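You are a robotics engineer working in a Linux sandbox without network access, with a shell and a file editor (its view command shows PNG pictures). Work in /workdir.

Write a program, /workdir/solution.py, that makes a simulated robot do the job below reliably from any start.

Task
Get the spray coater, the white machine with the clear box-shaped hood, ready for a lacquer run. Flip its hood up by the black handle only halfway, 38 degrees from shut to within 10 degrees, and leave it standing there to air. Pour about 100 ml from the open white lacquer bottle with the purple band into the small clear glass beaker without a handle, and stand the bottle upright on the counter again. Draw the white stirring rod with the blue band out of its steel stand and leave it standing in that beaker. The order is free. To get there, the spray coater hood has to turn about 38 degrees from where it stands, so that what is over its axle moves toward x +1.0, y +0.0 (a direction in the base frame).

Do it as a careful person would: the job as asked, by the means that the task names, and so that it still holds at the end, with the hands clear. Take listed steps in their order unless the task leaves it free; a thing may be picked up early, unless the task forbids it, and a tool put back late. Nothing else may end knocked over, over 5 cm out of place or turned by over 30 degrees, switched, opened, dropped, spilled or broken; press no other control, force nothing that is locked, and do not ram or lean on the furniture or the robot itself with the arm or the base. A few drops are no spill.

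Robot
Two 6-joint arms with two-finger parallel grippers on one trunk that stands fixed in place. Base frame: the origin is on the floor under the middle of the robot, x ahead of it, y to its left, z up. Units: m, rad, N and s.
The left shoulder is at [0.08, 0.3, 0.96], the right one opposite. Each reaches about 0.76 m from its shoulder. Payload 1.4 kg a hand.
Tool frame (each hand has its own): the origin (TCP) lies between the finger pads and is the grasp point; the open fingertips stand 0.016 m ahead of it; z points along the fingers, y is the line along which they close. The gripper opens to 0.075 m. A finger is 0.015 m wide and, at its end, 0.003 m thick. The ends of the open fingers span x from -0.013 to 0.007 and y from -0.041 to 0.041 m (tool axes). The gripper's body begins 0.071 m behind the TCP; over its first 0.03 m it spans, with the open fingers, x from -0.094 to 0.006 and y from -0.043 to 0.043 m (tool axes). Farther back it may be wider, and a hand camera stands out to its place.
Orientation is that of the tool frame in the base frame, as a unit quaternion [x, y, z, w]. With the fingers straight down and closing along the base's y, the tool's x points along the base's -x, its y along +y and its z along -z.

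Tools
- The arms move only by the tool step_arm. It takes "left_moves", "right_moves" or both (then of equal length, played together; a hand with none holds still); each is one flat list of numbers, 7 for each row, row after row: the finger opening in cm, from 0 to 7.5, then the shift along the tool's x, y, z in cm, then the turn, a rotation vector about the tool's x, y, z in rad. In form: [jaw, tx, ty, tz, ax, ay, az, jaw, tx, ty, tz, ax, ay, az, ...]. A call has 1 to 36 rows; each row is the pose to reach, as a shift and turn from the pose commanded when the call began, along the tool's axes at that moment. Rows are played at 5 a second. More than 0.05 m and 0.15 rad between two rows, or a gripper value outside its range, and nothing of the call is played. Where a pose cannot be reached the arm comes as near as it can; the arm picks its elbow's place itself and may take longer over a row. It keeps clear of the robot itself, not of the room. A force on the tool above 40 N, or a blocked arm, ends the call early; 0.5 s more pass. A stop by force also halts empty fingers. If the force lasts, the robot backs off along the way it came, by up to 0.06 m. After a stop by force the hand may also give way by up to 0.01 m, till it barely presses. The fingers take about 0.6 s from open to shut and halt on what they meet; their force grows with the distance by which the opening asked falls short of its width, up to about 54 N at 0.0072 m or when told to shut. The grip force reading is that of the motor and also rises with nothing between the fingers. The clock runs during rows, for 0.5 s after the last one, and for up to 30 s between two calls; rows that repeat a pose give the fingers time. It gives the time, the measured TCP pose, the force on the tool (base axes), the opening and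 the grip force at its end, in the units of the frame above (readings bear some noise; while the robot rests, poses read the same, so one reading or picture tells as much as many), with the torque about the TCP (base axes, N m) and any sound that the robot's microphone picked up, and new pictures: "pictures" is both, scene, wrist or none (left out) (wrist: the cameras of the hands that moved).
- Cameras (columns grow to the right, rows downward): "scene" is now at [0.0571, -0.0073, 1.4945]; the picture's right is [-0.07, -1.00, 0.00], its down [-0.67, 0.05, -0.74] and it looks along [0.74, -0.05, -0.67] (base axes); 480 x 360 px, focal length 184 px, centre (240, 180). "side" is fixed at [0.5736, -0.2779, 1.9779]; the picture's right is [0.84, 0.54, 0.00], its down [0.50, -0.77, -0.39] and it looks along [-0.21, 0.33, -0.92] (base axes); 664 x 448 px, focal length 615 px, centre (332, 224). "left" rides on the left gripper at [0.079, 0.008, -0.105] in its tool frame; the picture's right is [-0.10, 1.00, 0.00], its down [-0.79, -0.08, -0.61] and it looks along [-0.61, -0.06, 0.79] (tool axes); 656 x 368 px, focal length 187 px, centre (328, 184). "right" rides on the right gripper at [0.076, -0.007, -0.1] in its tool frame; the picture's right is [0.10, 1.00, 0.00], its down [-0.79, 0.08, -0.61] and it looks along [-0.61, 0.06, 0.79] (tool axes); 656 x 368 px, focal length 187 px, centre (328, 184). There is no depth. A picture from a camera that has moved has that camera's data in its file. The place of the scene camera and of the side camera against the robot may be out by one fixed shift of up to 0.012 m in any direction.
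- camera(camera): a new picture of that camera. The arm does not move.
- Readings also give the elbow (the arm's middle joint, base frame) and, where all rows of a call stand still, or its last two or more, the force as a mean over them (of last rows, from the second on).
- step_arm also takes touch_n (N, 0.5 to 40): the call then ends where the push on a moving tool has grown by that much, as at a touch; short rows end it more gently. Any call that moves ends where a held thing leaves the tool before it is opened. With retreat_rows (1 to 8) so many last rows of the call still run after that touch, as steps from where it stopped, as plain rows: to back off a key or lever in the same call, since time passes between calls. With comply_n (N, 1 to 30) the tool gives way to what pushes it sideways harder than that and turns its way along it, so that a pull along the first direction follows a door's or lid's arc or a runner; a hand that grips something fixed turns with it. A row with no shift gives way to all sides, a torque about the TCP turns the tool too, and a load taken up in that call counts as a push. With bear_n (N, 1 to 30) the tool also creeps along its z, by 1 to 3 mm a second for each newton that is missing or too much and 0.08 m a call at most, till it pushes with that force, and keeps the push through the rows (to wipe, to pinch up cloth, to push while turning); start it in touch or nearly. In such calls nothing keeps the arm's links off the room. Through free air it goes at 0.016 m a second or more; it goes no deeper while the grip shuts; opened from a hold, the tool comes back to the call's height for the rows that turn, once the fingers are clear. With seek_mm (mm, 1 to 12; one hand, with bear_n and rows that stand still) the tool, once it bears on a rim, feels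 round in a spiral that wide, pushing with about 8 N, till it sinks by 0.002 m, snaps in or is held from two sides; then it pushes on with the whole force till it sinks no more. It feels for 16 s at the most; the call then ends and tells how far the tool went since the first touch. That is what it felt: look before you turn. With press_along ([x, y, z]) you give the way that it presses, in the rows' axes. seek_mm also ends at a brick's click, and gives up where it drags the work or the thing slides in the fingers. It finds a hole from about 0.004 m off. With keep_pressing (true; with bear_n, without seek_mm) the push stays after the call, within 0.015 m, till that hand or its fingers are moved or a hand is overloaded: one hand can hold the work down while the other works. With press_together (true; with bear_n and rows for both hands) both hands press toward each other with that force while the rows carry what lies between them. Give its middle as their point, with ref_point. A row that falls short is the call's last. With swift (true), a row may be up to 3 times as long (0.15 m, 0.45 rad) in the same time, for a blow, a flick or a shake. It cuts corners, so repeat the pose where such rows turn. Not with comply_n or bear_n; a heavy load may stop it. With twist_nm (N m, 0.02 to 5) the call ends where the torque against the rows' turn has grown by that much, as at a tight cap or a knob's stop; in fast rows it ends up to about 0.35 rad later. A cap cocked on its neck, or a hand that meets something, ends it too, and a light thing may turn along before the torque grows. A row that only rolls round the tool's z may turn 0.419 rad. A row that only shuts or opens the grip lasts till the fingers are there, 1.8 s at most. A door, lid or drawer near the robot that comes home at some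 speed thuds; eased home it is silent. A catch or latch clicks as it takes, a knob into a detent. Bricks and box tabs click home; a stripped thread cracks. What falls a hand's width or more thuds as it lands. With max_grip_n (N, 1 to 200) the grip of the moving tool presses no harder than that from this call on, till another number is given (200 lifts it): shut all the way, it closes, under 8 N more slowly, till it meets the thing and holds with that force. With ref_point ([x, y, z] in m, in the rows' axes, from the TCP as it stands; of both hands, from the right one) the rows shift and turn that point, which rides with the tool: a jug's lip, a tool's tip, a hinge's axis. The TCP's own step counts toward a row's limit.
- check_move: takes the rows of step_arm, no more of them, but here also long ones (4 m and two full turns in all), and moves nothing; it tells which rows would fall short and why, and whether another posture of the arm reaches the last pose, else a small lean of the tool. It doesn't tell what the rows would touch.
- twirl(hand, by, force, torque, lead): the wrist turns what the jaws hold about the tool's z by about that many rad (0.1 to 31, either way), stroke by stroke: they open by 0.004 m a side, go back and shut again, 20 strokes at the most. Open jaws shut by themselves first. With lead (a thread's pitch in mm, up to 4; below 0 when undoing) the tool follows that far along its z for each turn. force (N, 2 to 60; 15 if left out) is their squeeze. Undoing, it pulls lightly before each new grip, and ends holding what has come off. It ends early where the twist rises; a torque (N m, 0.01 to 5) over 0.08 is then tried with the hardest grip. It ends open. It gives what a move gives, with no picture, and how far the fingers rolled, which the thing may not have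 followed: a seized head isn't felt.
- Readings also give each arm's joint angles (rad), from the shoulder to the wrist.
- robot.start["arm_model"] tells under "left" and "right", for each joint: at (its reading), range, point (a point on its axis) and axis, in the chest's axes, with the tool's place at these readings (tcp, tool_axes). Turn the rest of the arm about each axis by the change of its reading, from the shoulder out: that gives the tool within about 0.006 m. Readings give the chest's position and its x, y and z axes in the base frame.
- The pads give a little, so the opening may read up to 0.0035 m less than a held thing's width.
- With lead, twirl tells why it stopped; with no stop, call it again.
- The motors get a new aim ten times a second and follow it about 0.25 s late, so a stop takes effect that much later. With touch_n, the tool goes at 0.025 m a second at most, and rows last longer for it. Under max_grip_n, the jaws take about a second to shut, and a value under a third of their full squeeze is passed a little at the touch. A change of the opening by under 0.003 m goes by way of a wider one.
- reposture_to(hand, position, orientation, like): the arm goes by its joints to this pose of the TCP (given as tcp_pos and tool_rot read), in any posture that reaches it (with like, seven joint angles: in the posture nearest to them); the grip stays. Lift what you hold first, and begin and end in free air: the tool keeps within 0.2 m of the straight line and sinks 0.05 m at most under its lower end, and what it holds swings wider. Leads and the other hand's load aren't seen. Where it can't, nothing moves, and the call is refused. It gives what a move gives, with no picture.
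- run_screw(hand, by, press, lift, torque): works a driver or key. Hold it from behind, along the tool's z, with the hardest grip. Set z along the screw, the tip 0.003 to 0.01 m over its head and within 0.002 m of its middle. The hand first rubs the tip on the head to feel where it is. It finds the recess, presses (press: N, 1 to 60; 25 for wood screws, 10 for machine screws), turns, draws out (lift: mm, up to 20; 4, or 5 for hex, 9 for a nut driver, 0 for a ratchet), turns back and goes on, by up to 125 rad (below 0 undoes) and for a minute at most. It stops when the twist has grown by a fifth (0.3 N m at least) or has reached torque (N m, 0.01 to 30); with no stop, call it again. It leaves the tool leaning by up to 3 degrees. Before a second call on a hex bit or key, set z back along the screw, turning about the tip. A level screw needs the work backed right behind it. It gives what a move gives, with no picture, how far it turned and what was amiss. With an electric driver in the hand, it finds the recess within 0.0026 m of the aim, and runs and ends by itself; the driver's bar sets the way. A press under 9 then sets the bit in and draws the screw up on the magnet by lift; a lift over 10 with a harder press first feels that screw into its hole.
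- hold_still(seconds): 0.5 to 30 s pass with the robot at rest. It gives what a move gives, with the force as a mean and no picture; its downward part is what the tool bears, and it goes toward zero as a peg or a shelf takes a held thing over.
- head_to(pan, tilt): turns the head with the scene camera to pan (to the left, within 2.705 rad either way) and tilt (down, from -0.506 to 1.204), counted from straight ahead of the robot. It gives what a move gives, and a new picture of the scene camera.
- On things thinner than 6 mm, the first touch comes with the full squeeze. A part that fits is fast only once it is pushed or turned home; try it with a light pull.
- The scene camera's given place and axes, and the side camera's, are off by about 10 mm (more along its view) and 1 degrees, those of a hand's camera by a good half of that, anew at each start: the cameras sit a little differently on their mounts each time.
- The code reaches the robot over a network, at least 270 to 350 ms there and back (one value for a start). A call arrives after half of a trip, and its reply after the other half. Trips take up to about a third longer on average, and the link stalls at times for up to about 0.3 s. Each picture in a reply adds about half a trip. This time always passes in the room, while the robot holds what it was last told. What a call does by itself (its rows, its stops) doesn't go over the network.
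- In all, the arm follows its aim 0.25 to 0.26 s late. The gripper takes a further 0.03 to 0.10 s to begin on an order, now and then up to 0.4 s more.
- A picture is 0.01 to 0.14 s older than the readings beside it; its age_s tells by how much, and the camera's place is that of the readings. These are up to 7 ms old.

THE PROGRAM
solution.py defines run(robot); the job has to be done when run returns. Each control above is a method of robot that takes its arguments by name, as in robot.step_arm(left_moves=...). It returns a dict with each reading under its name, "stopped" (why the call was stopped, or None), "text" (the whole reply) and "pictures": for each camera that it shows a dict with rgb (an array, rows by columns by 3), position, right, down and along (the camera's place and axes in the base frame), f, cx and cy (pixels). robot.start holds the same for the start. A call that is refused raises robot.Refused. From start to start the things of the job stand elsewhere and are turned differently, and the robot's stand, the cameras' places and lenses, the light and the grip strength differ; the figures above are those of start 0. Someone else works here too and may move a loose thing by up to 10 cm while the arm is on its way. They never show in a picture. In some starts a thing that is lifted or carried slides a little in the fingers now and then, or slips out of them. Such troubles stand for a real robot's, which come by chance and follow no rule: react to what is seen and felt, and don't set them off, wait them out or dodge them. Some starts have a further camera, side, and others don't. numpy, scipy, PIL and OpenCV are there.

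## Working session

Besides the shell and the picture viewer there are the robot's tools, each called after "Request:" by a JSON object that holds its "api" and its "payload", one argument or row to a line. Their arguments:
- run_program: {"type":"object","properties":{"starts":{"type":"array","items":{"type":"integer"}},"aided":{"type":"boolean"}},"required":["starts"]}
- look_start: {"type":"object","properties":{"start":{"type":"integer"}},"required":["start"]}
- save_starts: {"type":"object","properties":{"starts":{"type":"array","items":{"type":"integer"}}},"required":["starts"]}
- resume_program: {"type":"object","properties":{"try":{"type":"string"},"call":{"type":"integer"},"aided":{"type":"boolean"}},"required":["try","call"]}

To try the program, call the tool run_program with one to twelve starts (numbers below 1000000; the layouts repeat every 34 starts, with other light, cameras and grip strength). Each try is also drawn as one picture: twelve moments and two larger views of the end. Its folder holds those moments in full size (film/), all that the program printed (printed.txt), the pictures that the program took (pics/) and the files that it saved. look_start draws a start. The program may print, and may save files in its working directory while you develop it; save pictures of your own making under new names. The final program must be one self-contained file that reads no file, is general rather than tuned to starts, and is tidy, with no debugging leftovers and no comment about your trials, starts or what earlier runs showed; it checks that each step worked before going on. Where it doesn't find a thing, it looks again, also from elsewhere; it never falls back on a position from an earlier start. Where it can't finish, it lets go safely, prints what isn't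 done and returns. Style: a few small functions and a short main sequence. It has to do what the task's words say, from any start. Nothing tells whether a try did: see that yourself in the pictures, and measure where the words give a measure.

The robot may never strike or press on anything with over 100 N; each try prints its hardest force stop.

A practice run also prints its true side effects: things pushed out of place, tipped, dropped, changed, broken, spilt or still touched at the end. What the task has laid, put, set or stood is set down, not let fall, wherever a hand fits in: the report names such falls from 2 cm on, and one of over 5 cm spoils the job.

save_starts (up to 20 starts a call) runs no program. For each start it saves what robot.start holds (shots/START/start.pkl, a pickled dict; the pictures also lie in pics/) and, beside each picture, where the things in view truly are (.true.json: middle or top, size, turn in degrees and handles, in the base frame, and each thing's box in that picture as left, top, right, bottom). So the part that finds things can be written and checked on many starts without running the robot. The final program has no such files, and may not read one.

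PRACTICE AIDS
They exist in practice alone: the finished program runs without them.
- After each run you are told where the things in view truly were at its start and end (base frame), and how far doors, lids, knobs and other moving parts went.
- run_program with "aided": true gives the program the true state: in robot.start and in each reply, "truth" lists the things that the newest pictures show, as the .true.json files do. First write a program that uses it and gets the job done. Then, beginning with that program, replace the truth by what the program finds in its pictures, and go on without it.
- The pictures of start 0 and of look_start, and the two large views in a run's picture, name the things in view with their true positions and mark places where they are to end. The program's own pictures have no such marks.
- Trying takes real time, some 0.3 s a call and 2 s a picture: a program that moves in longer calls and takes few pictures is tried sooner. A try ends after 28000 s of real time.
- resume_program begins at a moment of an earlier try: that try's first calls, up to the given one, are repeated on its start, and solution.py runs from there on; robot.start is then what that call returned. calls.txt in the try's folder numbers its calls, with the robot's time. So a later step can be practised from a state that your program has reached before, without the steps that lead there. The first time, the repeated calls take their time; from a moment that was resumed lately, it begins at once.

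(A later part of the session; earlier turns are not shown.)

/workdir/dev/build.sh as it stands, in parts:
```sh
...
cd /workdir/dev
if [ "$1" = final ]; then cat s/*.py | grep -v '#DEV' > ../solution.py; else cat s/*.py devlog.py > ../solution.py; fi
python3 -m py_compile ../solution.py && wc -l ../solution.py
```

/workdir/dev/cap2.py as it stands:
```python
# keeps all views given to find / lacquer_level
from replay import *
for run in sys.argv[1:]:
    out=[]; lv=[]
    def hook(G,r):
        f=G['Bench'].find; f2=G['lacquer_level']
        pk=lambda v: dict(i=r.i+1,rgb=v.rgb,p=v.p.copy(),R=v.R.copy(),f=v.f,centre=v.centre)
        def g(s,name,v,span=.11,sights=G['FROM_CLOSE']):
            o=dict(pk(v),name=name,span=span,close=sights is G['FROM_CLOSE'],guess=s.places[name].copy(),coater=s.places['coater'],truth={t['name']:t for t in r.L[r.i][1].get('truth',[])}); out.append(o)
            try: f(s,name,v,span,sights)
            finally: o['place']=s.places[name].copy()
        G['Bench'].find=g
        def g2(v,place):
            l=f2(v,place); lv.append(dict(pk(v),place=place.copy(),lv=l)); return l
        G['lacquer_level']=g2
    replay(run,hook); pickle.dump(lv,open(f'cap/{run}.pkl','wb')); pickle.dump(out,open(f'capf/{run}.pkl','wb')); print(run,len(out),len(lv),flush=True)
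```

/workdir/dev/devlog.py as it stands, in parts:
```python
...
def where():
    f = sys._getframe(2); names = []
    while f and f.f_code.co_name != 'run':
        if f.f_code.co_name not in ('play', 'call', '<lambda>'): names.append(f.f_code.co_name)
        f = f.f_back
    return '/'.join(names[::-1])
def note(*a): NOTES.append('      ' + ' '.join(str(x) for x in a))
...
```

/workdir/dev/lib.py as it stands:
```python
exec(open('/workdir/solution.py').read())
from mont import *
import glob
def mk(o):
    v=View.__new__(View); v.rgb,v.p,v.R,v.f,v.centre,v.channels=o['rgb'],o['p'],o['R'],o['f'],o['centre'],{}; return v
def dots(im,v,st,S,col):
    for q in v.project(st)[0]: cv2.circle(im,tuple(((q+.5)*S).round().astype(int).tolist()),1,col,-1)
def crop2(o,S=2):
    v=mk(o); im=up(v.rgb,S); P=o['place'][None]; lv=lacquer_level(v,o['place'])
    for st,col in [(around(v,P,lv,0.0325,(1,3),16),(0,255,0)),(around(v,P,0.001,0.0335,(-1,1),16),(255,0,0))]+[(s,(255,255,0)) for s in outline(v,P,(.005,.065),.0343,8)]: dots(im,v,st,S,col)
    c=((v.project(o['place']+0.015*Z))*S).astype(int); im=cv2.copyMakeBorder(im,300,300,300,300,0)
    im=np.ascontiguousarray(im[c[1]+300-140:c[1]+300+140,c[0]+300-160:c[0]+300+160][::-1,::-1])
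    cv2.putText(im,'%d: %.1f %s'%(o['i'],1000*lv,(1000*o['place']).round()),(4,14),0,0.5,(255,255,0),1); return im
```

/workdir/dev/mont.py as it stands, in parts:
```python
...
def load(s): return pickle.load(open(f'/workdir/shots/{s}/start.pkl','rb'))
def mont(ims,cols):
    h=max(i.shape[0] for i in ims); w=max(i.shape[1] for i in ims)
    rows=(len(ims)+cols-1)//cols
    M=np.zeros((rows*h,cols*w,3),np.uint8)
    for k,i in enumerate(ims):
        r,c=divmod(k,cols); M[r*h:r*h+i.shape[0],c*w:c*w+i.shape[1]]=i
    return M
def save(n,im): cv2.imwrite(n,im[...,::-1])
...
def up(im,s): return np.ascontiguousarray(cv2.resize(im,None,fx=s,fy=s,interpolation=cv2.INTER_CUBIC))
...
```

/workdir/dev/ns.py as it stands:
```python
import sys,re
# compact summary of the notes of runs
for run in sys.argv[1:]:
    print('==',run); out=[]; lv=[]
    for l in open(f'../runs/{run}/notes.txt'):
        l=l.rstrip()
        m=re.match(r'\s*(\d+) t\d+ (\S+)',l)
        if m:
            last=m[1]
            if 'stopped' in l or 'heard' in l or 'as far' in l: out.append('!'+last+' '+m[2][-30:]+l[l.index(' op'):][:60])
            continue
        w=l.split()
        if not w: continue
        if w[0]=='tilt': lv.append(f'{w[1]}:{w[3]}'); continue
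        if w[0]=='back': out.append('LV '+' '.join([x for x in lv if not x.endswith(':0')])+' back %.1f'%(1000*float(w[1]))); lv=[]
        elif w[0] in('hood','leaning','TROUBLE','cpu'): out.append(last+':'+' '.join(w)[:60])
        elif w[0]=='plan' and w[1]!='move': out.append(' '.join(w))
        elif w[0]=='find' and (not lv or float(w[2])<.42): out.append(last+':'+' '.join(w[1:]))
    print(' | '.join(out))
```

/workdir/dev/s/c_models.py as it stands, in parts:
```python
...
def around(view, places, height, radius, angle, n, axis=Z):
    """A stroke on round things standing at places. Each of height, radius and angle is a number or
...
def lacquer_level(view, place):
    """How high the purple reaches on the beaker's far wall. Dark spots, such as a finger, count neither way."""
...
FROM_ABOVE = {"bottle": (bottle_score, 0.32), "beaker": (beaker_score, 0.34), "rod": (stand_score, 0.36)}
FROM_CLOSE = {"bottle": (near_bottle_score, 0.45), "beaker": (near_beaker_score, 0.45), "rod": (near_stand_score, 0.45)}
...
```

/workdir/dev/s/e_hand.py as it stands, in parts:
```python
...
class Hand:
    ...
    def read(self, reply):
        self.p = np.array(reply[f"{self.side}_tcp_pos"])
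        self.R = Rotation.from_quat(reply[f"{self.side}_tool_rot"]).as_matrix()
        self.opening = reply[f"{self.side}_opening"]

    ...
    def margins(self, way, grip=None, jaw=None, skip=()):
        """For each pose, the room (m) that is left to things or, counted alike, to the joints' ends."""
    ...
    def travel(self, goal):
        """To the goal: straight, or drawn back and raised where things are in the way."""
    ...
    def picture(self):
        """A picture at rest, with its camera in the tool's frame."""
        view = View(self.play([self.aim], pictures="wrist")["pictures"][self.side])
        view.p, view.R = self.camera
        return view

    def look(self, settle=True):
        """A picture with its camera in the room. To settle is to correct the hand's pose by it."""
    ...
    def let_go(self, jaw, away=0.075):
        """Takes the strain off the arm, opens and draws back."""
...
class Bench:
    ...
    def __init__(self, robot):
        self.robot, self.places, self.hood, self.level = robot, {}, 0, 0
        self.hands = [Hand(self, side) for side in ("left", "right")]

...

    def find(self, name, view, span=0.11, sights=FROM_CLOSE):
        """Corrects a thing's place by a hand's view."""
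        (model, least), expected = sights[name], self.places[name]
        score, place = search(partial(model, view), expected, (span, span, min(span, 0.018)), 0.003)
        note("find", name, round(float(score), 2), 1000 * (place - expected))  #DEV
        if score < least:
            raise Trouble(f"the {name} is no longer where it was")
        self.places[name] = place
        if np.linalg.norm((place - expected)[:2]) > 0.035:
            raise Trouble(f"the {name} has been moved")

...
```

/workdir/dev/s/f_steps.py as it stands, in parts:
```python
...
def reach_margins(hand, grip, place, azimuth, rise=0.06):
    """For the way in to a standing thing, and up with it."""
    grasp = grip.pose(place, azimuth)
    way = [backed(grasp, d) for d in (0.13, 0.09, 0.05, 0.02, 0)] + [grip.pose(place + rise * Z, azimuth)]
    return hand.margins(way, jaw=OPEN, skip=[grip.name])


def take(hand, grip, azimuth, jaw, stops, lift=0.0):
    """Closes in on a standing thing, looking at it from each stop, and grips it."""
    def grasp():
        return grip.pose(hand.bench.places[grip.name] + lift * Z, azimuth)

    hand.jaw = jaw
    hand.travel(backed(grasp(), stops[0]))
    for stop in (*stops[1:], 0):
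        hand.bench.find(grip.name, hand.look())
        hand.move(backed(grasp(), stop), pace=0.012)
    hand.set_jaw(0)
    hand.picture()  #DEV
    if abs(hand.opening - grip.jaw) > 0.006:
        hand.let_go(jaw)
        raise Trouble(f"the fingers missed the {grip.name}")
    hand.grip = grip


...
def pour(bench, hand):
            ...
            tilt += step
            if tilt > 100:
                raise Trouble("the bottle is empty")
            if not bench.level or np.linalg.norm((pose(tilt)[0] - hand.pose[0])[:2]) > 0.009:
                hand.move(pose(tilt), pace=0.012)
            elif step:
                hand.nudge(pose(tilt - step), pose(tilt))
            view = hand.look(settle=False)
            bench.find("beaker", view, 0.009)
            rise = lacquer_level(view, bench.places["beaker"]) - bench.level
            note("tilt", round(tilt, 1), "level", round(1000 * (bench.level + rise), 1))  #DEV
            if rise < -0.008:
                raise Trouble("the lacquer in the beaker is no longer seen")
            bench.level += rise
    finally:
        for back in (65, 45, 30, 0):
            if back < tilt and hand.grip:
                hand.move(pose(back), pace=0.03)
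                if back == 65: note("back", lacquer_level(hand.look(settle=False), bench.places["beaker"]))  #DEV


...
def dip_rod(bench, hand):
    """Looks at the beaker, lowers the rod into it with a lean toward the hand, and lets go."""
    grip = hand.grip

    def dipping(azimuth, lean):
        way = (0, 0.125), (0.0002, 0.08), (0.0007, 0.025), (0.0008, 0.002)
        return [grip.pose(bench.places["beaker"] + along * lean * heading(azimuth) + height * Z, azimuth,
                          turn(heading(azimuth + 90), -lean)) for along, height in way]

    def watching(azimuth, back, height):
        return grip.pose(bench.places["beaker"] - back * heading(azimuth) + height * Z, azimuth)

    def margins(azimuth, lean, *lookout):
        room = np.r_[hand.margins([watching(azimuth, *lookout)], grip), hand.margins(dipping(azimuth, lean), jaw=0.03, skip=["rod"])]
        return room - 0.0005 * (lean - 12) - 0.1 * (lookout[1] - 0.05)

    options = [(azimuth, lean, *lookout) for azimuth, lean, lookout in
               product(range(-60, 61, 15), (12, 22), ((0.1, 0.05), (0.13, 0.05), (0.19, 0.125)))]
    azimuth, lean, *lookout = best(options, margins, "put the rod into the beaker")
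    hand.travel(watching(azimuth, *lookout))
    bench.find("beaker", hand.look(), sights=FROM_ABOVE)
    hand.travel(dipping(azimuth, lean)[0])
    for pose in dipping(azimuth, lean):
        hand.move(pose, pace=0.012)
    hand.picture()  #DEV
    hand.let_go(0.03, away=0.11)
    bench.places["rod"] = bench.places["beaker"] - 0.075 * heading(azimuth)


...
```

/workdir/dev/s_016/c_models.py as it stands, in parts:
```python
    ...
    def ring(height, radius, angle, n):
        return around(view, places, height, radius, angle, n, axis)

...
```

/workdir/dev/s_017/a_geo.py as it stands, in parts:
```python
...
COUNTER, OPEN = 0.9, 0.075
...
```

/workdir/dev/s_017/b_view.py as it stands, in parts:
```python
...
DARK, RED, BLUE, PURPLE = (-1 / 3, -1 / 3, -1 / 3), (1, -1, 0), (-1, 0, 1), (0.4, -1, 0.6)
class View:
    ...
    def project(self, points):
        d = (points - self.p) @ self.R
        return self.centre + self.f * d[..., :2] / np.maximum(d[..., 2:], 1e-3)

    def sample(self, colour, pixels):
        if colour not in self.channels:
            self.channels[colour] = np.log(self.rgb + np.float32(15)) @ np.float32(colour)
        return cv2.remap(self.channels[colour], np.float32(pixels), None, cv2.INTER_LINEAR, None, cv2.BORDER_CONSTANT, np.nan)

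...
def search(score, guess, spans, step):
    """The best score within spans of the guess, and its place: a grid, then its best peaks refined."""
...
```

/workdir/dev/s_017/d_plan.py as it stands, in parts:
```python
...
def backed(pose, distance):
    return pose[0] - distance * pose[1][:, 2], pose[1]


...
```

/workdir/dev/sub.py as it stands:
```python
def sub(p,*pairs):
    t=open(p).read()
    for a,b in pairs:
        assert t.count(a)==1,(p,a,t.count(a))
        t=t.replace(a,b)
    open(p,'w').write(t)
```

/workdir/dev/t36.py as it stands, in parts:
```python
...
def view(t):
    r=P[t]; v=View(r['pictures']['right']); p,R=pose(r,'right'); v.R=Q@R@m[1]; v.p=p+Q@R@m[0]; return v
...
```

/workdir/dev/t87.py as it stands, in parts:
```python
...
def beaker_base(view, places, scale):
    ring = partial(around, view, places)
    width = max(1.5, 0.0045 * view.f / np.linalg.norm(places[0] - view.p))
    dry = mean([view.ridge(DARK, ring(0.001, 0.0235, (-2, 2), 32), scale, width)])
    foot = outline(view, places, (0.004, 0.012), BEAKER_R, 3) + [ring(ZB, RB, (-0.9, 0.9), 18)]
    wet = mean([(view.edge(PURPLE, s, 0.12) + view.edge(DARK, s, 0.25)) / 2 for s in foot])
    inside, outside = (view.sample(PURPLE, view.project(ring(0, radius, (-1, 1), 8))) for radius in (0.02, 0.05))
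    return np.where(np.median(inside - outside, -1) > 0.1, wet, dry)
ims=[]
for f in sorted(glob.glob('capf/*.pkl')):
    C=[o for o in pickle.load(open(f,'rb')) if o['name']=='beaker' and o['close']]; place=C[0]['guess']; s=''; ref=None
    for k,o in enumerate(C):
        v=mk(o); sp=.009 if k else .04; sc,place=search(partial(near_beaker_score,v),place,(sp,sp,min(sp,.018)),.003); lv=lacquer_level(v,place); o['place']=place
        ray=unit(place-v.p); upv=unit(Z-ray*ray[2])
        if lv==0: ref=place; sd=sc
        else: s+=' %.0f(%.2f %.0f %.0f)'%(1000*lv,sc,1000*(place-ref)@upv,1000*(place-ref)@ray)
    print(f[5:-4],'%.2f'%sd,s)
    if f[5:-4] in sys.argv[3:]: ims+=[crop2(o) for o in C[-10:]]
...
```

View /tmp/a.png

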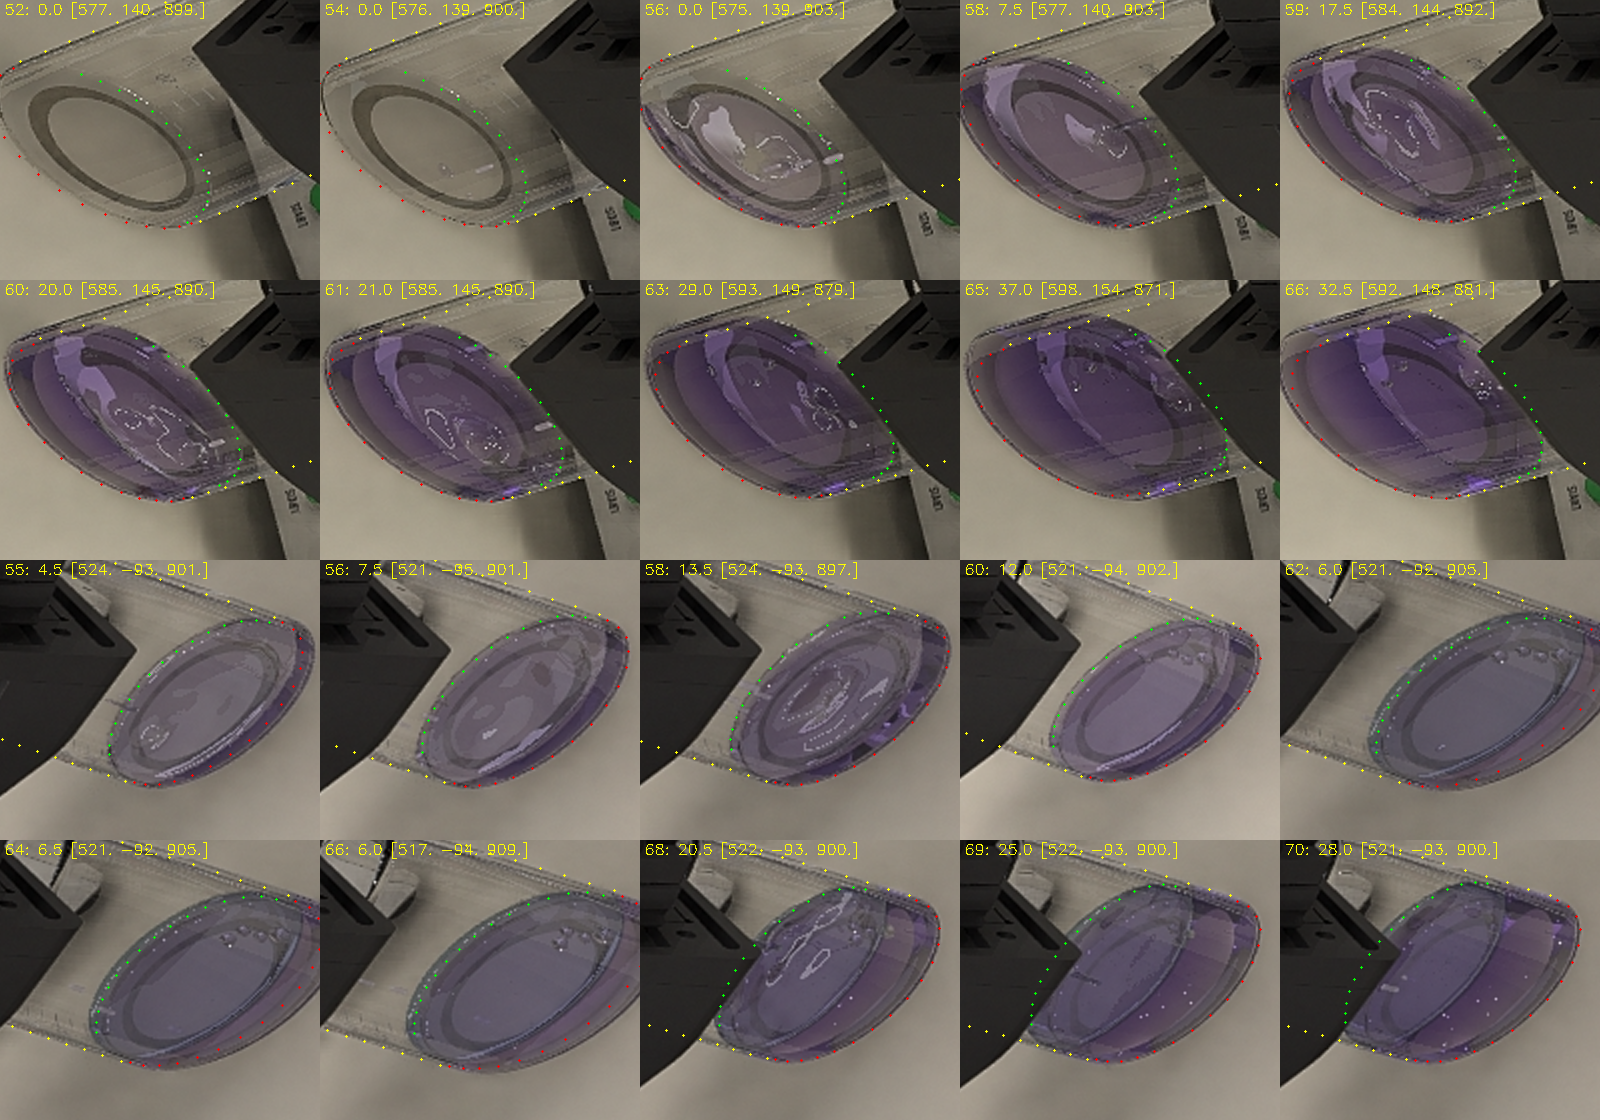

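```bash
cd /workdir/dev; python3 - <<'EOF'
from sub import sub
sub('t87.py',
('''    inside, outside = (view.sample(PURPLE, view.project(ring(0, radius, (-1, 1), 8))) for radius in (0.02, 0.05))
    return np.where(np.median(inside - outside, -1) > 0.1, wet, dry)''','''    inside, outside = (view.sample(PURPLE, view.project(s)) for s in (ring(0, 0.015, (-2, 2), 8), ring(0, 0.05, (-1, 1), 8)))
    return np.where(np.median(inside - outside, -1) > 0.08, wet, dry)'''),
('(sp,sp,min(sp,.018))','(sp,sp,0 if k else .018)'),
("if lv==0: ref=place; sd=sc","if lv==0: ref=place; sd=sc; zs.append(1000*(search(partial(near_beaker_score,v),place,(.009,)*3,.003)[1]-place)[2])"),
("s=''; ref=None","s=''; ref=None; zs=[]"),
("'%.2f'%sd,s)","'%.2f'%sd,np.round(zs).astype(int),s)"))
EOF
python3 t87.py 1 33.5 019_start218 019_start222
```

```text
018_start205 0.68 [ 0  0  0  0  0  0 -1 -1]  4(0.59 1 1) 15(0.65 1 1) 26(0.60 1 2) 31(0.66 1 2)
018_start210 0.64 [3 2 2 3 2 1 2 0 1]  13(0.56 -1 -1) 29(0.60 -1 -1) 38(0.59 -1 -1)
018_start211 0.87 [-1  0 -1  0  0  0 -2  0]  4(0.63 0 0) 16(0.71 0 0) 29(0.72 1 2)
018_start212 0.61 [ 0  0  0 -1 -1  0  0 -2]  3(0.62 -1 -1) 16(0.65 1 2) 30(0.64 0 1)
018_start218 0.78 [ 0 -1  0 -2 -1 -1 -1 -1]  4(0.56 2 2) 15(0.59 3 3) 26(0.60 2 3) 31(0.42 11 12)
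018_start220 0.72 [0 0 1 0 1 2 2 1]  6(0.49 1 2) 17(0.56 2 2) 30(0.56 2 2) 35(0.61 2 2)
019_start218 0.70 [ 0  0 -1 -1 -1 -1 -1  0  1 -1]  9(0.43 1 1) 12(0.45 2 2) 13(0.45 2 2) 15(0.45 2 2) 17(0.47 2 2) 15(0.42 10 11) 23(0.49 3 3)
019_start222 0.73 [0 0 0 0 0 3 0 0]  3(0.51 2 3) 7(0.59 -1 -1) 8(0.59 -0 -1) 12(0.58 -1 -2) 13(0.63 -0 -0) 7(0.56 4 4) 7(0.48 4 4) 7(0.52 4 5) 21(0.67 -1 -1) 25(0.67 -1 -1) 28(0.67 -1 -1)
019_start224 0.63 [ 0  0  0  0  0 -1  0  0  0]  2(0.52 0 0) 7(0.57 0 0) 7(0.58 1 1) 9(0.60 1 1) 13(0.64 1 1) 15(0.68 1 1) 18(0.66 1 1) 19(0.68 1 2) 22(0.70 1 2) 24(0.69 1 1) 26(0.70 2 2) 28(0.70 1 2) 31(0.70 1 2)
019_start236 0.83 [ 0 -1 -1 -1 -1 -2  0 -1  0]  1(0.71 1 2) 8(0.64 1 1) 10(0.66 1 1) 13(0.66 1 1) 15(0.68 1 2) 17(0.71 2 2) 21(0.72 1 1) 23(0.71 1 1) 24(0.71 0 1) 27(0.71 0 1) 29(0.77 2 2)
```

```bash
cd /workdir/dev; cat > t88.py <<'EOF'
exec(open('lib.py').read())
ims=[]
for f in sorted(glob.glob('capf/*.pkl')):
    for o in pickle.load(open(f,'rb')):
        if o['name']=='beaker' and not o['close']:
            v=mk(o); S=4; im=up(v.rgb,S); P=o['place'][None]; lv=lacquer_level(v,o['place'])
            for st,col in [(around(v,P,lv,0.0325,(1,3),10),(0,255,0)),(around(v,P,0.001,0.0335,(-1,1),10),(255,0,0)),(around(v,P,0.0945,0.0344,(-2,2),16),(255,0,0))]: dots(im,v,st,S,col)
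            c=((v.project(o['place']+0.045*Z))*S).astype(int); im=cv2.copyMakeBorder(im,400,400,400,400,0)
            im=np.ascontiguousarray(im[c[1]+400-240:c[1]+400+240,c[0]+400-160:c[0]+400+160][::-1,::-1]); cv2.putText(im,'%s %.1f'%(f[5:-4],1000*lv),(4,14),0,0.5,(255,255,0),1); ims.append(im)
save('/tmp/a.png',mont(ims,5))
EOF
python3 t88.py
```

```text
(no output)
```

View /tmp/a.png

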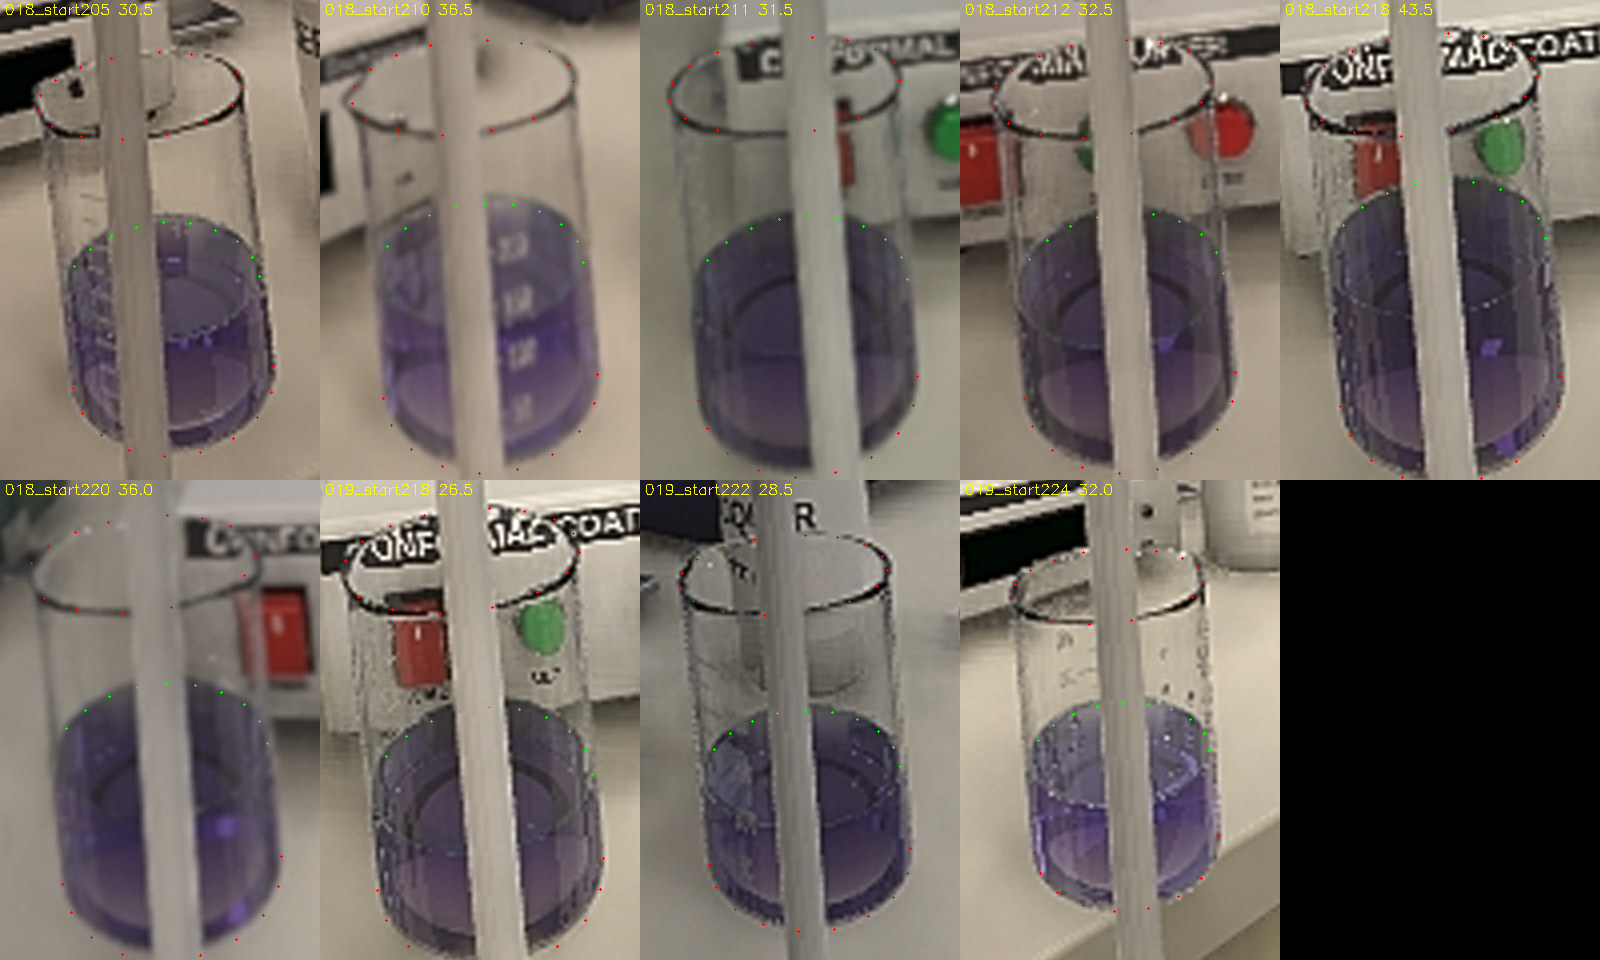

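```bash
cd /workdir/dev; cat > /tmp/ed.py <<'EOF'
import sys; sys.path.insert(0,'/workdir/dev')
from sub import sub
sub('s/e_hand.py',
('def find(self, name, view, span=0.11, sights=FROM_CLOSE)','def find(self, name, view, spans=(0.11, 0.11, 0.018), sights=FROM_CLOSE)'),
('expected, (span, span, min(span, 0.018)), 0.003)','expected, spans, 0.003)'),
('''        self.robot, self.places, self.hood, self.level = robot, {}, 0, 0
''','''        self.robot, self.places, self.hood, self.level, self.missed = robot, {}, 0, 0, set()
'''))
sub('s/f_steps.py',
('''            bench.find("beaker", view, 0.009)
''','''            if not lacquer_level(view, bench.places["beaker"]):  # lacquer bends the light that shows its bottom
                bench.find("beaker", view, (0.009, 0.009, 0))
'''),
('''    return hand.margins(way, jaw=OPEN, skip=[grip.name])
''','''    return np.r_[hand.margins(way, jaw=OPEN, skip=[grip.name]), 0.005 if (grip.name, hand, azimuth) in hand.bench.missed else 1]
'''),
('''    hand.jaw = jaw
    hand.travel(backed(grasp(), stops[0]))
''','''    hand.bench.missed.add((grip.name, hand, azimuth))
    hand.jaw = jaw
    hand.travel(backed(grasp(), stops[0]))
'''),
('''    hand.picture()  #DEV
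    hand.let_go(0.03, away''','''    hand.let_go(0.03, away'''),
('''    hand.picture()  #DEV
    if abs(hand.opening''','''    if abs(hand.opening'''),
('''    bench.find("beaker", hand.look(), sights=FROM_ABOVE)
''','''    view = hand.look()  #DEV
    bench.find("beaker", view, sights=FROM_ABOVE)  #DEV
    note("LEVEL", round(1000 * lacquer_level(view, bench.places["beaker"]), 1))  #DEV
    #FINAL bench.find("beaker", hand.look(), sights=FROM_ABOVE)
'''),
('''                if back == 65: note("back", lacquer_level(hand.look(settle=False), bench.places["beaker"]))  #DEV
''',''),
)
sub('ns.py',("if w[0]=='back':","if w[0]=='LEVEL':"),("' back %.1f'%(1000*float(w[1]))","' => '+w[1]"),("(not lv or float(w[2])<.42)","(float(w[2])<.5 or max(abs(float(x)) for x in re.findall(r'-?\\d+\\.\\d*',l)[1:])>8)"))
sub('build.sh',("grep -v '#DEV' >","grep -v '#DEV' | sed 's/#FINAL //' >"))
sub('cap2.py',("span=.11,","span=(.11,.11,.018),"))
EOF
python3 /tmp/ed.py; sed -i 's/self.missed = robot/self.tried = robot/' s/e_hand.py; sed -i 's/bench.missed/bench.tried/' s/f_steps.py; sed -i 's/b.hood=0;/b.hood=0; b.tried=set();/' fake.py; ./build.sh
```

```text
998 ../solution.py
```

Request:
{"api": "run_program", "payload": {
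  "starts": [236,309,344,418,523,631],
  "aided": true
}}

```text
start 236: the program ran to its end; ended at 223 s after 103 calls; force stops 0; side effects: none; picture: runs/020_start236/film.png
truly, at the start (base frame, m): spray coater hood middle [0.727, 0.07, 1.112], turned to -0.0 degrees (shut 0.0, open 75.0); lacquer bottle middle [0.538, -0.18, 0.994], turned -66.0 degrees; lab beaker middle [0.538, 0.141, 0.947], turned 180.0 degrees; wash counter top [0.5, -0.1, 0.9], turned -90.0 degrees; stirring rod middle [0.445, 0.173, 1.008], turned -180.0 degrees; stirring rod stand middle [0.445, 0.173, 0.937], turned -180.0 degrees; lid middle [0.52, -0.26, 0.908], turned -180.0 degrees; potting mould middle [0.5, 0.481, 0.925], turned -90.0 degrees; spray coater power switch middle [0.603, 0.202, 0.946], turned to -7.0 degrees (shut -7.0, open 7.0); spray coater start button middle [0.604, 0.154, 0.946], slid to -0.0 (shut 0.0, open 0.003); spray coater stop button middle [0.604, 0.104, 0.946], slid to -0.0 (shut 0.0, open 0.003); measuring jug middle [0.5, 0.64, 0.972], turned -90.0 degrees; wash cupboard second door middle [0.41, 0.365, 0.493], turned to 0.0 degrees (shut 0.0, open 95.0); vacuum chamber pump switch middle [0.633, 0.552, 0.943], turned to -7.0 degrees (shut -7.0, open 7.0); ultraviolet curing box power switch middle [0.713, -0.311, 1.048], turned to -7.0 degrees (shut -7.0, open 7.0); wash cupboard third door middle [0.41, -0.125, 0.493], turned to 0.0 degrees (shut 0.0, open 95.0)
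truly, at the end (base frame, m): spray coater hood middle [0.729, 0.07, 1.229], turned to 37.1 degrees (shut 0.0, open 75.0); lacquer bottle middle [0.537, -0.182, 0.994], turned -66.0 degrees; lab beaker middle [0.538, 0.141, 0.947], turned 180.0 degrees; wash counter top [0.5, -0.1, 0.9], turned -90.0 degrees; stirring rod middle [0.512, 0.134, 0.991], turned -148.0 degrees; potting mould middle [0.5, 0.481, 0.925], turned -90.0 degrees; stirring rod stand middle [0.445, 0.173, 0.937], turned 180.0 degrees; lid middle [0.52, -0.26, 0.908], turned -180.0 degrees; measuring jug middle [0.5, 0.64, 0.972], turned -90.0 degrees; circuit board middle [0.5, -0.7, 0.908], turned -180.0 degrees; spray coater power switch middle [0.603, 0.202, 0.946], turned to -7.0 degrees (shut -7.0, open 7.0); vacuum chamber pump switch middle [0.633, 0.552, 0.943], turned to -7.0 degrees (shut -7.0, open 7.0); vacuum chamber power switch middle [0.633, 0.596, 0.943], turned to -7.0 degrees (shut -7.0, open 7.0); spray coater start button middle [0.604, 0.154, 0.946], slid to -0.0 (shut 0.0, open 0.003)
truly, parts that move: spray coater hood turns from 0 (shut) to 75 (open) degrees: -0 at the start, -0 to 37.1 on the way, 37.1 at the end; spray coater power switch turns from -7 (shut) to 7 (open) degrees: -7 at the start, -7 to -7 on the way, -7 at the end; spray coater start button slides from 0 (shut) to 3 (open) mm: -0 at the start, -0 to -0 on the way, -0 at the end; spray coater stop button slides from 0 (shut) to 3 (open) mm: -0 at the start, -0 to -0 on the way, -0 at the end; wash cupboard second door turns from 0 (shut) to 95 (open) degrees: 0 at the start, 0 to 0 on the way, 0 at the end; vacuum chamber pump switch turns from -7 (shut) to 7 (open) degrees: -7 at the start, -7 to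 -7 on the way, -7 at the end; ultraviolet curing box power switch turns from -7 (shut) to 7 (open) degrees: -7 at the start, -7 to -7 on the way, -7 at the end; wash cupboard third door turns from 0 (shut) to 95 (open) degrees: 0 at the start, 0 to 0 on the way, 0 at the end

start 309: the program ran to its end; ended at 231 s after 109 calls; force stops 0; side effects: none; picture: runs/020_start309/film.png
truly, at the start (base frame, m): spray coater hood middle [0.727, 0.07, 1.112], turned to -0.0 degrees (shut 0.0, open 75.0); lacquer bottle middle [0.442, -0.193, 0.994], turned -27.0 degrees; lab beaker middle [0.542, -0.039, 0.947], turned -56.0 degrees; wash counter top [0.5, -0.1, 0.9], turned -90.0 degrees; stirring rod middle [0.445, 0.182, 1.008], turned -180.0 degrees; stirring rod stand middle [0.445, 0.182, 0.937], turned -180.0 degrees; lid middle [0.52, -0.26, 0.908], turned -180.0 degrees; potting mould middle [0.5, 0.49, 0.925], turned -90.0 degrees; spray coater power switch middle [0.603, 0.202, 0.946], turned to -7.0 degrees (shut -7.0, open 7.0); wash cupboard second door middle [0.41, 0.365, 0.493], turned to 0.0 degrees (shut 0.0, open 95.0); measuring jug middle [0.5, 0.649, 0.972], turned -90.0 degrees; vacuum chamber pump switch middle [0.633, 0.552, 0.943], turned to -7.0 degrees (shut -7.0, open 7.0); ultraviolet curing box power switch middle [0.713, -0.311, 1.048], turned to -7.0 degrees (shut -7.0, open 7.0); wash cupboard third door middle [0.41, -0.125, 0.493], turned to 0.0 degrees (shut 0.0, open 95.0); vacuum chamber power switch middle [0.633, 0.596, 0.943], turned to -7.0 degrees (shut -7.0, open 7.0); circuit board middle [0.5, -0.7, 0.908], turned -180.0 degrees
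truly, at the end (base frame, m): spray coater hood middle [0.729, 0.07, 1.231], turned to 37.6 degrees (shut 0.0, open 75.0); lacquer bottle middle [0.443, -0.193, 0.994], turned -26.0 degrees; lab beaker middle [0.542, -0.039, 0.947], turned -56.0 degrees; wash counter top [0.5, -0.1, 0.9], turned -90.0 degrees; stirring rod middle [0.522, -0.025, 0.991], turned 166.0 degrees; potting mould middle [0.5, 0.49, 0.925], turned -90.0 degrees; stirring rod stand middle [0.445, 0.182, 0.937], turned -180.0 degrees; lid middle [0.52, -0.26, 0.908], turned -180.0 degrees; measuring jug middle [0.5, 0.649, 0.972], turned -90.0 degrees; circuit board middle [0.5, -0.7, 0.908], turned -180.0 degrees; spray coater power switch middle [0.603, 0.202, 0.946], turned to -7.0 degrees (shut -7.0, open 7.0)
truly, parts that move: spray coater hood turns from 0 (shut) to 75 (open) degrees: -0 at the start, -0 to 37.6 on the way, 37.6 at the end; spray coater power switch turns from -7 (shut) to 7 (open) degrees: -7 at the start, -7 to -7 on the way, -7 at the end; wash cupboard second door turns from 0 (shut) to 95 (open) degrees: 0 at the start, 0 to 0 on the way, 0 at the end; vacuum chamber pump switch turns from -7 (shut) to 7 (open) degrees: -7 at the start, -7 to -7 on the way, -7 at the end; ultraviolet curing box power switch turns from -7 (shut) to 7 (open) degrees: -7 at the start, -7 to -7 on the way, -7 at the end; wash cupboard third door turns from 0 (shut) to 95 (open) degrees: 0 at the start, 0 to 0 on the way, 0 at the end; vacuum chamber power switch turns from -7 (shut) to 7 (open) degrees: -7 at the start, -7 to -7 on the way, -7 at the end; spray coater nozzle slides from 0 (shut) to 140 (open) mm: 0 at the start, 0 to 0 on the way, 0 at the end

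start 344: the program ran to its end; ended at 232 s after 108 calls; force stops 0; side effects: none; picture: runs/020_start344/film.png
truly, at the start (base frame, m): spray coater hood middle [0.727, 0.07, 1.112], turned to -0.0 degrees (shut 0.0, open 75.0); lacquer bottle middle [0.541, -0.137, 0.994], turned -10.0 degrees; lab beaker middle [0.556, 0.02, 0.947], turned 93.0 degrees; wash counter top [0.5, -0.1, 0.9], turned -90.0 degrees; stirring rod middle [0.445, 0.151, 1.008], turned -180.0 degrees; stirring rod stand middle [0.445, 0.151, 0.937], turned -180.0 degrees; lid middle [0.52, -0.26, 0.908], turned -180.0 degrees; potting mould middle [0.5, 0.459, 0.925], turned -90.0 degrees; spray coater power switch middle [0.603, 0.202, 0.946], turned to -7.0 degrees (shut -7.0, open 7.0); spray coater stop button middle [0.604, 0.104, 0.946], slid to -0.0 (shut 0.0, open 0.003); measuring jug middle [0.5, 0.619, 0.972], turned -90.0 degrees; wash cupboard second door middle [0.41, 0.365, 0.493], turned to 0.0 degrees (shut 0.0, open 95.0); vacuum chamber pump switch middle [0.633, 0.552, 0.943], turned to -7.0 degrees (shut -7.0, open 7.0); ultraviolet curing box power switch middle [0.713, -0.311, 1.048], turned to -7.0 degrees (shut -7.0, open 7.0); wash cupboard third door middle [0.41, -0.125, 0.493], turned to 0.0 degrees (shut 0.0, open 95.0); vacuum chamber power switch middle [0.633, 0.596, 0.943], turned to -7.0 degrees (shut -7.0, open 7.0)
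truly, at the end (base frame, m): spray coater hood middle [0.73, 0.07, 1.233], turned to 38.4 degrees (shut 0.0, open 75.0); lacquer bottle middle [0.51, -0.138, 0.994], turned -10.0 degrees; lab beaker middle [0.556, 0.02, 0.947], turned 93.0 degrees; wash counter top [0.5, -0.1, 0.9], turned -90.0 degrees; stirring rod middle [0.532, 0.029, 0.991], turned -175.0 degrees; potting mould middle [0.5, 0.459, 0.925], turned -90.0 degrees; measuring jug middle [0.5, 0.619, 0.972], turned -90.0 degrees; lid middle [0.52, -0.26, 0.908], turned -180.0 degrees; stirring rod stand middle [0.445, 0.151, 0.937], turned -180.0 degrees; circuit board middle [0.5, -0.7, 0.908], turned -180.0 degrees; spray coater power switch middle [0.603, 0.202, 0.946], turned to -7.0 degrees (shut -7.0, open 7.0); vacuum chamber pump switch middle [0.633, 0.552, 0.943], turned to -7.0 degrees (shut -7.0, open 7.0)
truly, parts that move: spray coater hood turns from 0 (shut) to 75 (open) degrees: -0 at the start, -0 to 38.5 on the way, 38.4 at the end; spray coater power switch turns from -7 (shut) to 7 (open) degrees: -7 at the start, -7 to -7 on the way, -7 at the end; spray coater stop button slides from 0 (shut) to 3 (open) mm: -0 at the start, -0 to -0 on the way, -0 at the end; wash cupboard second door turns from 0 (shut) to 95 (open) degrees: 0 at the start, 0 to 0 on the way, 0 at the end; vacuum chamber pump switch turns from -7 (shut) to 7 (open) degrees: -7 at the start, -7 to -7 on the way, -7 at the end; ultraviolet curing box power switch turns from -7 (shut) to 7 (open) degrees: -7 at the start, -7 to -7 on the way, -7 at the end; wash cupboard third door turns from 0 (shut) to 95 (open) degrees: 0 at the start, 0 to 0 on the way, 0 at the end; vacuum chamber power switch turns from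 -7 (shut) to 7 (open) degrees: -7 at the start, -7 to -7 on the way, -7 at the end

start 418: the program ran to its end; ended at 248 s after 111 calls; force stops 0; side effects: none; picture: runs/020_start418/film.png
truly, at the start (base frame, m): spray coater hood middle [0.727, 0.02, 1.112], turned to -0.0 degrees (shut 0.0, open 75.0); lacquer bottle middle [0.521, -0.223, 0.994], turned -17.0 degrees; lab beaker middle [0.563, -0.032, 0.947], turned 162.0 degrees; wash counter top [0.5, -0.15, 0.9], turned -90.0 degrees; stirring rod middle [0.475, 0.162, 1.008], turned -180.0 degrees; lid middle [0.52, -0.31, 0.908], turned -180.0 degrees; stirring rod stand middle [0.475, 0.162, 0.937], turned -180.0 degrees; potting mould middle [0.53, 0.47, 0.925], turned -90.0 degrees; spray coater power switch middle [0.603, 0.152, 0.946], turned to -7.0 degrees (shut -7.0, open 7.0); spray coater start button middle [0.604, 0.104, 0.946], slid to -0.0 (shut 0.0, open 0.003); spray coater stop button middle [0.604, 0.054, 0.946], slid to -0.0 (shut 0.0, open 0.003); vacuum chamber pump switch middle [0.633, 0.502, 0.943], turned to -7.0 degrees (shut -7.0, open 7.0); wash cupboard second door middle [0.41, 0.315, 0.493], turned to 0.0 degrees (shut 0.0, open 95.0); vacuum chamber power switch middle [0.633, 0.546, 0.943], turned to -7.0 degrees (shut -7.0, open 7.0); measuring jug middle [0.53, 0.63, 0.972], turned -90.0 degrees; wash cupboard third door middle [0.41, -0.175, 0.493], turned to 0.0 degrees (shut 0.0, open 95.0)
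truly, at the end (base frame, m): spray coater hood middle [0.726, 0.02, 1.222], turned to 34.8 degrees (shut 0.0, open 75.0); lacquer bottle middle [0.518, -0.223, 0.994], turned -17.0 degrees; lab beaker middle [0.563, -0.032, 0.947], turned 162.0 degrees; wash counter top [0.5, -0.15, 0.9], turned -90.0 degrees; stirring rod middle [0.537, -0.023, 0.991], turned -169.0 degrees; potting mould middle [0.53, 0.47, 0.925], turned -90.0 degrees; lid middle [0.52, -0.31, 0.908], turned -180.0 degrees; stirring rod stand middle [0.475, 0.162, 0.937], turned 180.0 degrees; measuring jug middle [0.53, 0.63, 0.972], turned -90.0 degrees; vacuum chamber pump switch middle [0.633, 0.502, 0.943], turned to -7.0 degrees (shut -7.0, open 7.0); vacuum chamber power switch middle [0.633, 0.546, 0.943], turned to -7.0 degrees (shut -7.0, open 7.0)
truly, parts that move: spray coater hood turns from 0 (shut) to 75 (open) degrees: -0 at the start, -0 to 34.8 on the way, 34.8 at the end; spray coater power switch turns from -7 (shut) to 7 (open) degrees: -7 at the start, -7 to -7 on the way, -7 at the end; spray coater start button slides from 0 (shut) to 3 (open) mm: -0 at the start, -0 to -0 on the way, -0 at the end; spray coater stop button slides from 0 (shut) to 3 (open) mm: -0 at the start, -0 to -0 on the way, -0 at the end; vacuum chamber pump switch turns from -7 (shut) to 7 (open) degrees: -7 at the start, -7 to -7 on the way, -7 at the end; wash cupboard second door turns from 0 (shut) to 95 (open) degrees: 0 at the start, 0 to 0 on the way, 0 at the end; vacuum chamber power switch turns from -7 (shut) to 7 (open) degrees: -7 at the start, -7 to -7 on the way, -7 at the end; wash cupboard third door turns from 0 (shut) to 95 (open) degrees: 0 at the start, 0 to 0 on the way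, 0 at the end

start 523: the program ran to its end; ended at 303 s after 131 calls; force stops 0; side effects: none; picture: runs/020_start523/film.png
truly, at the start (base frame, m): spray coater hood middle [0.727, 0.12, 1.112], turned to -0.0 degrees (shut 0.0, open 75.0); lacquer bottle middle [0.556, 0.005, 0.994], turned 106.0 degrees; lab beaker middle [0.458, 0.148, 0.947], turned -36.0 degrees; wash counter top [0.5, -0.05, 0.9], turned -90.0 degrees; stirring rod middle [0.445, 0.313, 1.008], turned -180.0 degrees; stirring rod stand middle [0.445, 0.313, 0.937], turned -180.0 degrees; lid middle [0.52, -0.21, 0.908], turned -180.0 degrees; spray coater power switch middle [0.603, 0.252, 0.946], turned to -7.0 degrees (shut -7.0, open 7.0); spray coater start button middle [0.604, 0.204, 0.946], slid to -0.0 (shut 0.0, open 0.003); spray coater stop button middle [0.604, 0.154, 0.946], slid to -0.0 (shut 0.0, open 0.003); circuit board middle [0.5, -0.65, 0.908], turned -180.0 degrees; potting mould middle [0.5, 0.621, 0.925], turned -90.0 degrees; wash cupboard second door middle [0.41, 0.415, 0.493], turned to 0.0 degrees (shut 0.0, open 95.0); ultraviolet curing box power switch middle [0.713, -0.261, 1.048], turned to -7.0 degrees (shut -7.0, open 7.0)
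truly, at the end (base frame, m): spray coater hood middle [0.732, 0.12, 1.238], turned to 39.9 degrees (shut 0.0, open 75.0); lacquer bottle middle [0.523, 0.003, 0.994], turned 106.0 degrees; lab beaker middle [0.458, 0.148, 0.947], turned -36.0 degrees; wash counter top [0.5, -0.05, 0.9], turned -90.0 degrees; stirring rod middle [0.434, 0.149, 0.991], turned -167.0 degrees; stirring rod stand middle [0.445, 0.313, 0.937], turned 180.0 degrees; potting mould middle [0.5, 0.621, 0.925], turned -90.0 degrees; circuit board middle [0.5, -0.65, 0.908], turned -180.0 degrees; lid middle [0.52, -0.21, 0.908], turned -180.0 degrees; spray coater power switch middle [0.603, 0.252, 0.946], turned to -7.0 degrees (shut -7.0, open 7.0); spray coater start button middle [0.604, 0.204, 0.946], slid to -0.0 (shut 0.0, open 0.003)
truly, parts that move: spray coater hood turns from 0 (shut) to 75 (open) degrees: -0 at the start, -0 to 40.2 on the way, 39.9 at the end; spray coater power switch turns from -7 (shut) to 7 (open) degrees: -7 at the start, -7 to -7 on the way, -7 at the end; spray coater start button slides from 0 (shut) to 3 (open) mm: -0 at the start, -0 to -0 on the way, -0 at the end; spray coater stop button slides from 0 (shut) to 3 (open) mm: -0 at the start, -0 to -0 on the way, -0 at the end; wash cupboard second door turns from 0 (shut) to 95 (open) degrees: 0 at the start, 0 to 0 on the way, 0 at the end; ultraviolet curing box power switch turns from -7 (shut) to 7 (open) degrees: -7 at the start, -7 to -7 on the way, -7 at the end; vacuum chamber pump switch turns from -7 (shut) to 7 (open) degrees: -7 at the start, -7 to -7 on the way, -7 at the end; spray coater dip tube slides from 0 (shut) to 210 (open) mm: 210 at the start, 210 to 210 on the way, 210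 at the end
Trying again, as stopped in row 29 (left hand): the arm was blocked (hand on something outside); the commanded pose is now the measured one.
Trying again, as the fingers missed the handle.

start 631: the program ran to its end; ended at 239 s after 109 calls; force stops 0; side effects: none; picture: runs/020_start631/film.png
truly, at the start (base frame, m): spray coater hood middle [0.727, 0.07, 1.112], turned to -0.0 degrees (shut 0.0, open 75.0); lacquer bottle middle [0.494, -0.149, 0.994], turned -52.0 degrees; lab beaker middle [0.44, -0.002, 0.947], turned 34.0 degrees; wash counter top [0.5, -0.1, 0.9], turned -90.0 degrees; stirring rod middle [0.445, 0.269, 1.008], turned -180.0 degrees; stirring rod stand middle [0.445, 0.269, 0.937], turned -180.0 degrees; lid middle [0.52, -0.26, 0.908], turned -180.0 degrees; spray coater power switch middle [0.603, 0.202, 0.946], turned to -7.0 degrees (shut -7.0, open 7.0); spray coater start button middle [0.604, 0.154, 0.946], slid to -0.0 (shut 0.0, open 0.003); spray coater stop button middle [0.604, 0.104, 0.946], slid to -0.0 (shut 0.0, open 0.003); potting mould middle [0.5, 0.577, 0.925], turned -90.0 degrees; wash cupboard second door middle [0.41, 0.365, 0.493], turned to 0.0 degrees (shut 0.0, open 95.0); ultraviolet curing box power switch middle [0.713, -0.311, 1.048], turned to -7.0 degrees (shut -7.0, open 7.0); wash cupboard third door middle [0.41, -0.125, 0.493], turned to 0.0 degrees (shut 0.0, open 95.0)
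truly, at the end (base frame, m): spray coater hood middle [0.728, 0.07, 1.228], turned to 36.5 degrees (shut 0.0, open 75.0); lacquer bottle middle [0.49, -0.151, 0.994], turned -49.0 degrees; lab beaker middle [0.439, -0.002, 0.947], turned 34.0 degrees; wash counter top [0.5, -0.1, 0.9], turned -90.0 degrees; stirring rod middle [0.418, 0.009, 0.991], turned 158.0 degrees; stirring rod stand middle [0.445, 0.269, 0.937], turned 180.0 degrees; potting mould middle [0.5, 0.577, 0.925], turned -90.0 degrees; lid middle [0.52, -0.26, 0.908], turned -180.0 degrees; circuit board middle [0.5, -0.7, 0.908], turned -180.0 degrees; measuring jug middle [0.5, 0.736, 0.972], turned -90.0 degrees; vacuum chamber pump switch middle [0.633, 0.552, 0.943], turned to -7.0 degrees (shut -7.0, open 7.0); spray coater power switch middle [0.603, 0.202, 0.946], turned to -7.0 degrees (shut -7.0, open 7.0); vacuum chamber power switch middle [0.633, 0.596, 0.943], turned to -7.0 degrees (shut -7.0, open 7.0)
truly, parts that move: spray coater hood turns from 0 (shut) to 75 (open) degrees: -0 at the start, -0 to 36.5 on the way, 36.5 at the end; spray coater power switch turns from -7 (shut) to 7 (open) degrees: -7 at the start, -7 to -7 on the way, -7 at the end; spray coater start button slides from 0 (shut) to 3 (open) mm: -0 at the start, -0 to -0 on the way, -0 at the end; spray coater stop button slides from 0 (shut) to 3 (open) mm: -0 at the start, -0 to -0 on the way, -0 at the end; wash cupboard second door turns from 0 (shut) to 95 (open) degrees: 0 at the start, 0 to 0 on the way, 0 at the end; ultraviolet curing box power switch turns from -7 (shut) to 7 (open) degrees: -7 at the start, -7 to -7 on the way, -7 at the end; wash cupboard third door turns from 0 (shut) to 95 (open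) degrees: 0 at the start, 0 to 0 on the way, 0 at the end; vacuum chamber pump switch turns from -7 (shut) to 7 (open) degrees: -7 at the start, -7 to -7 on the way, -7 at the end
```

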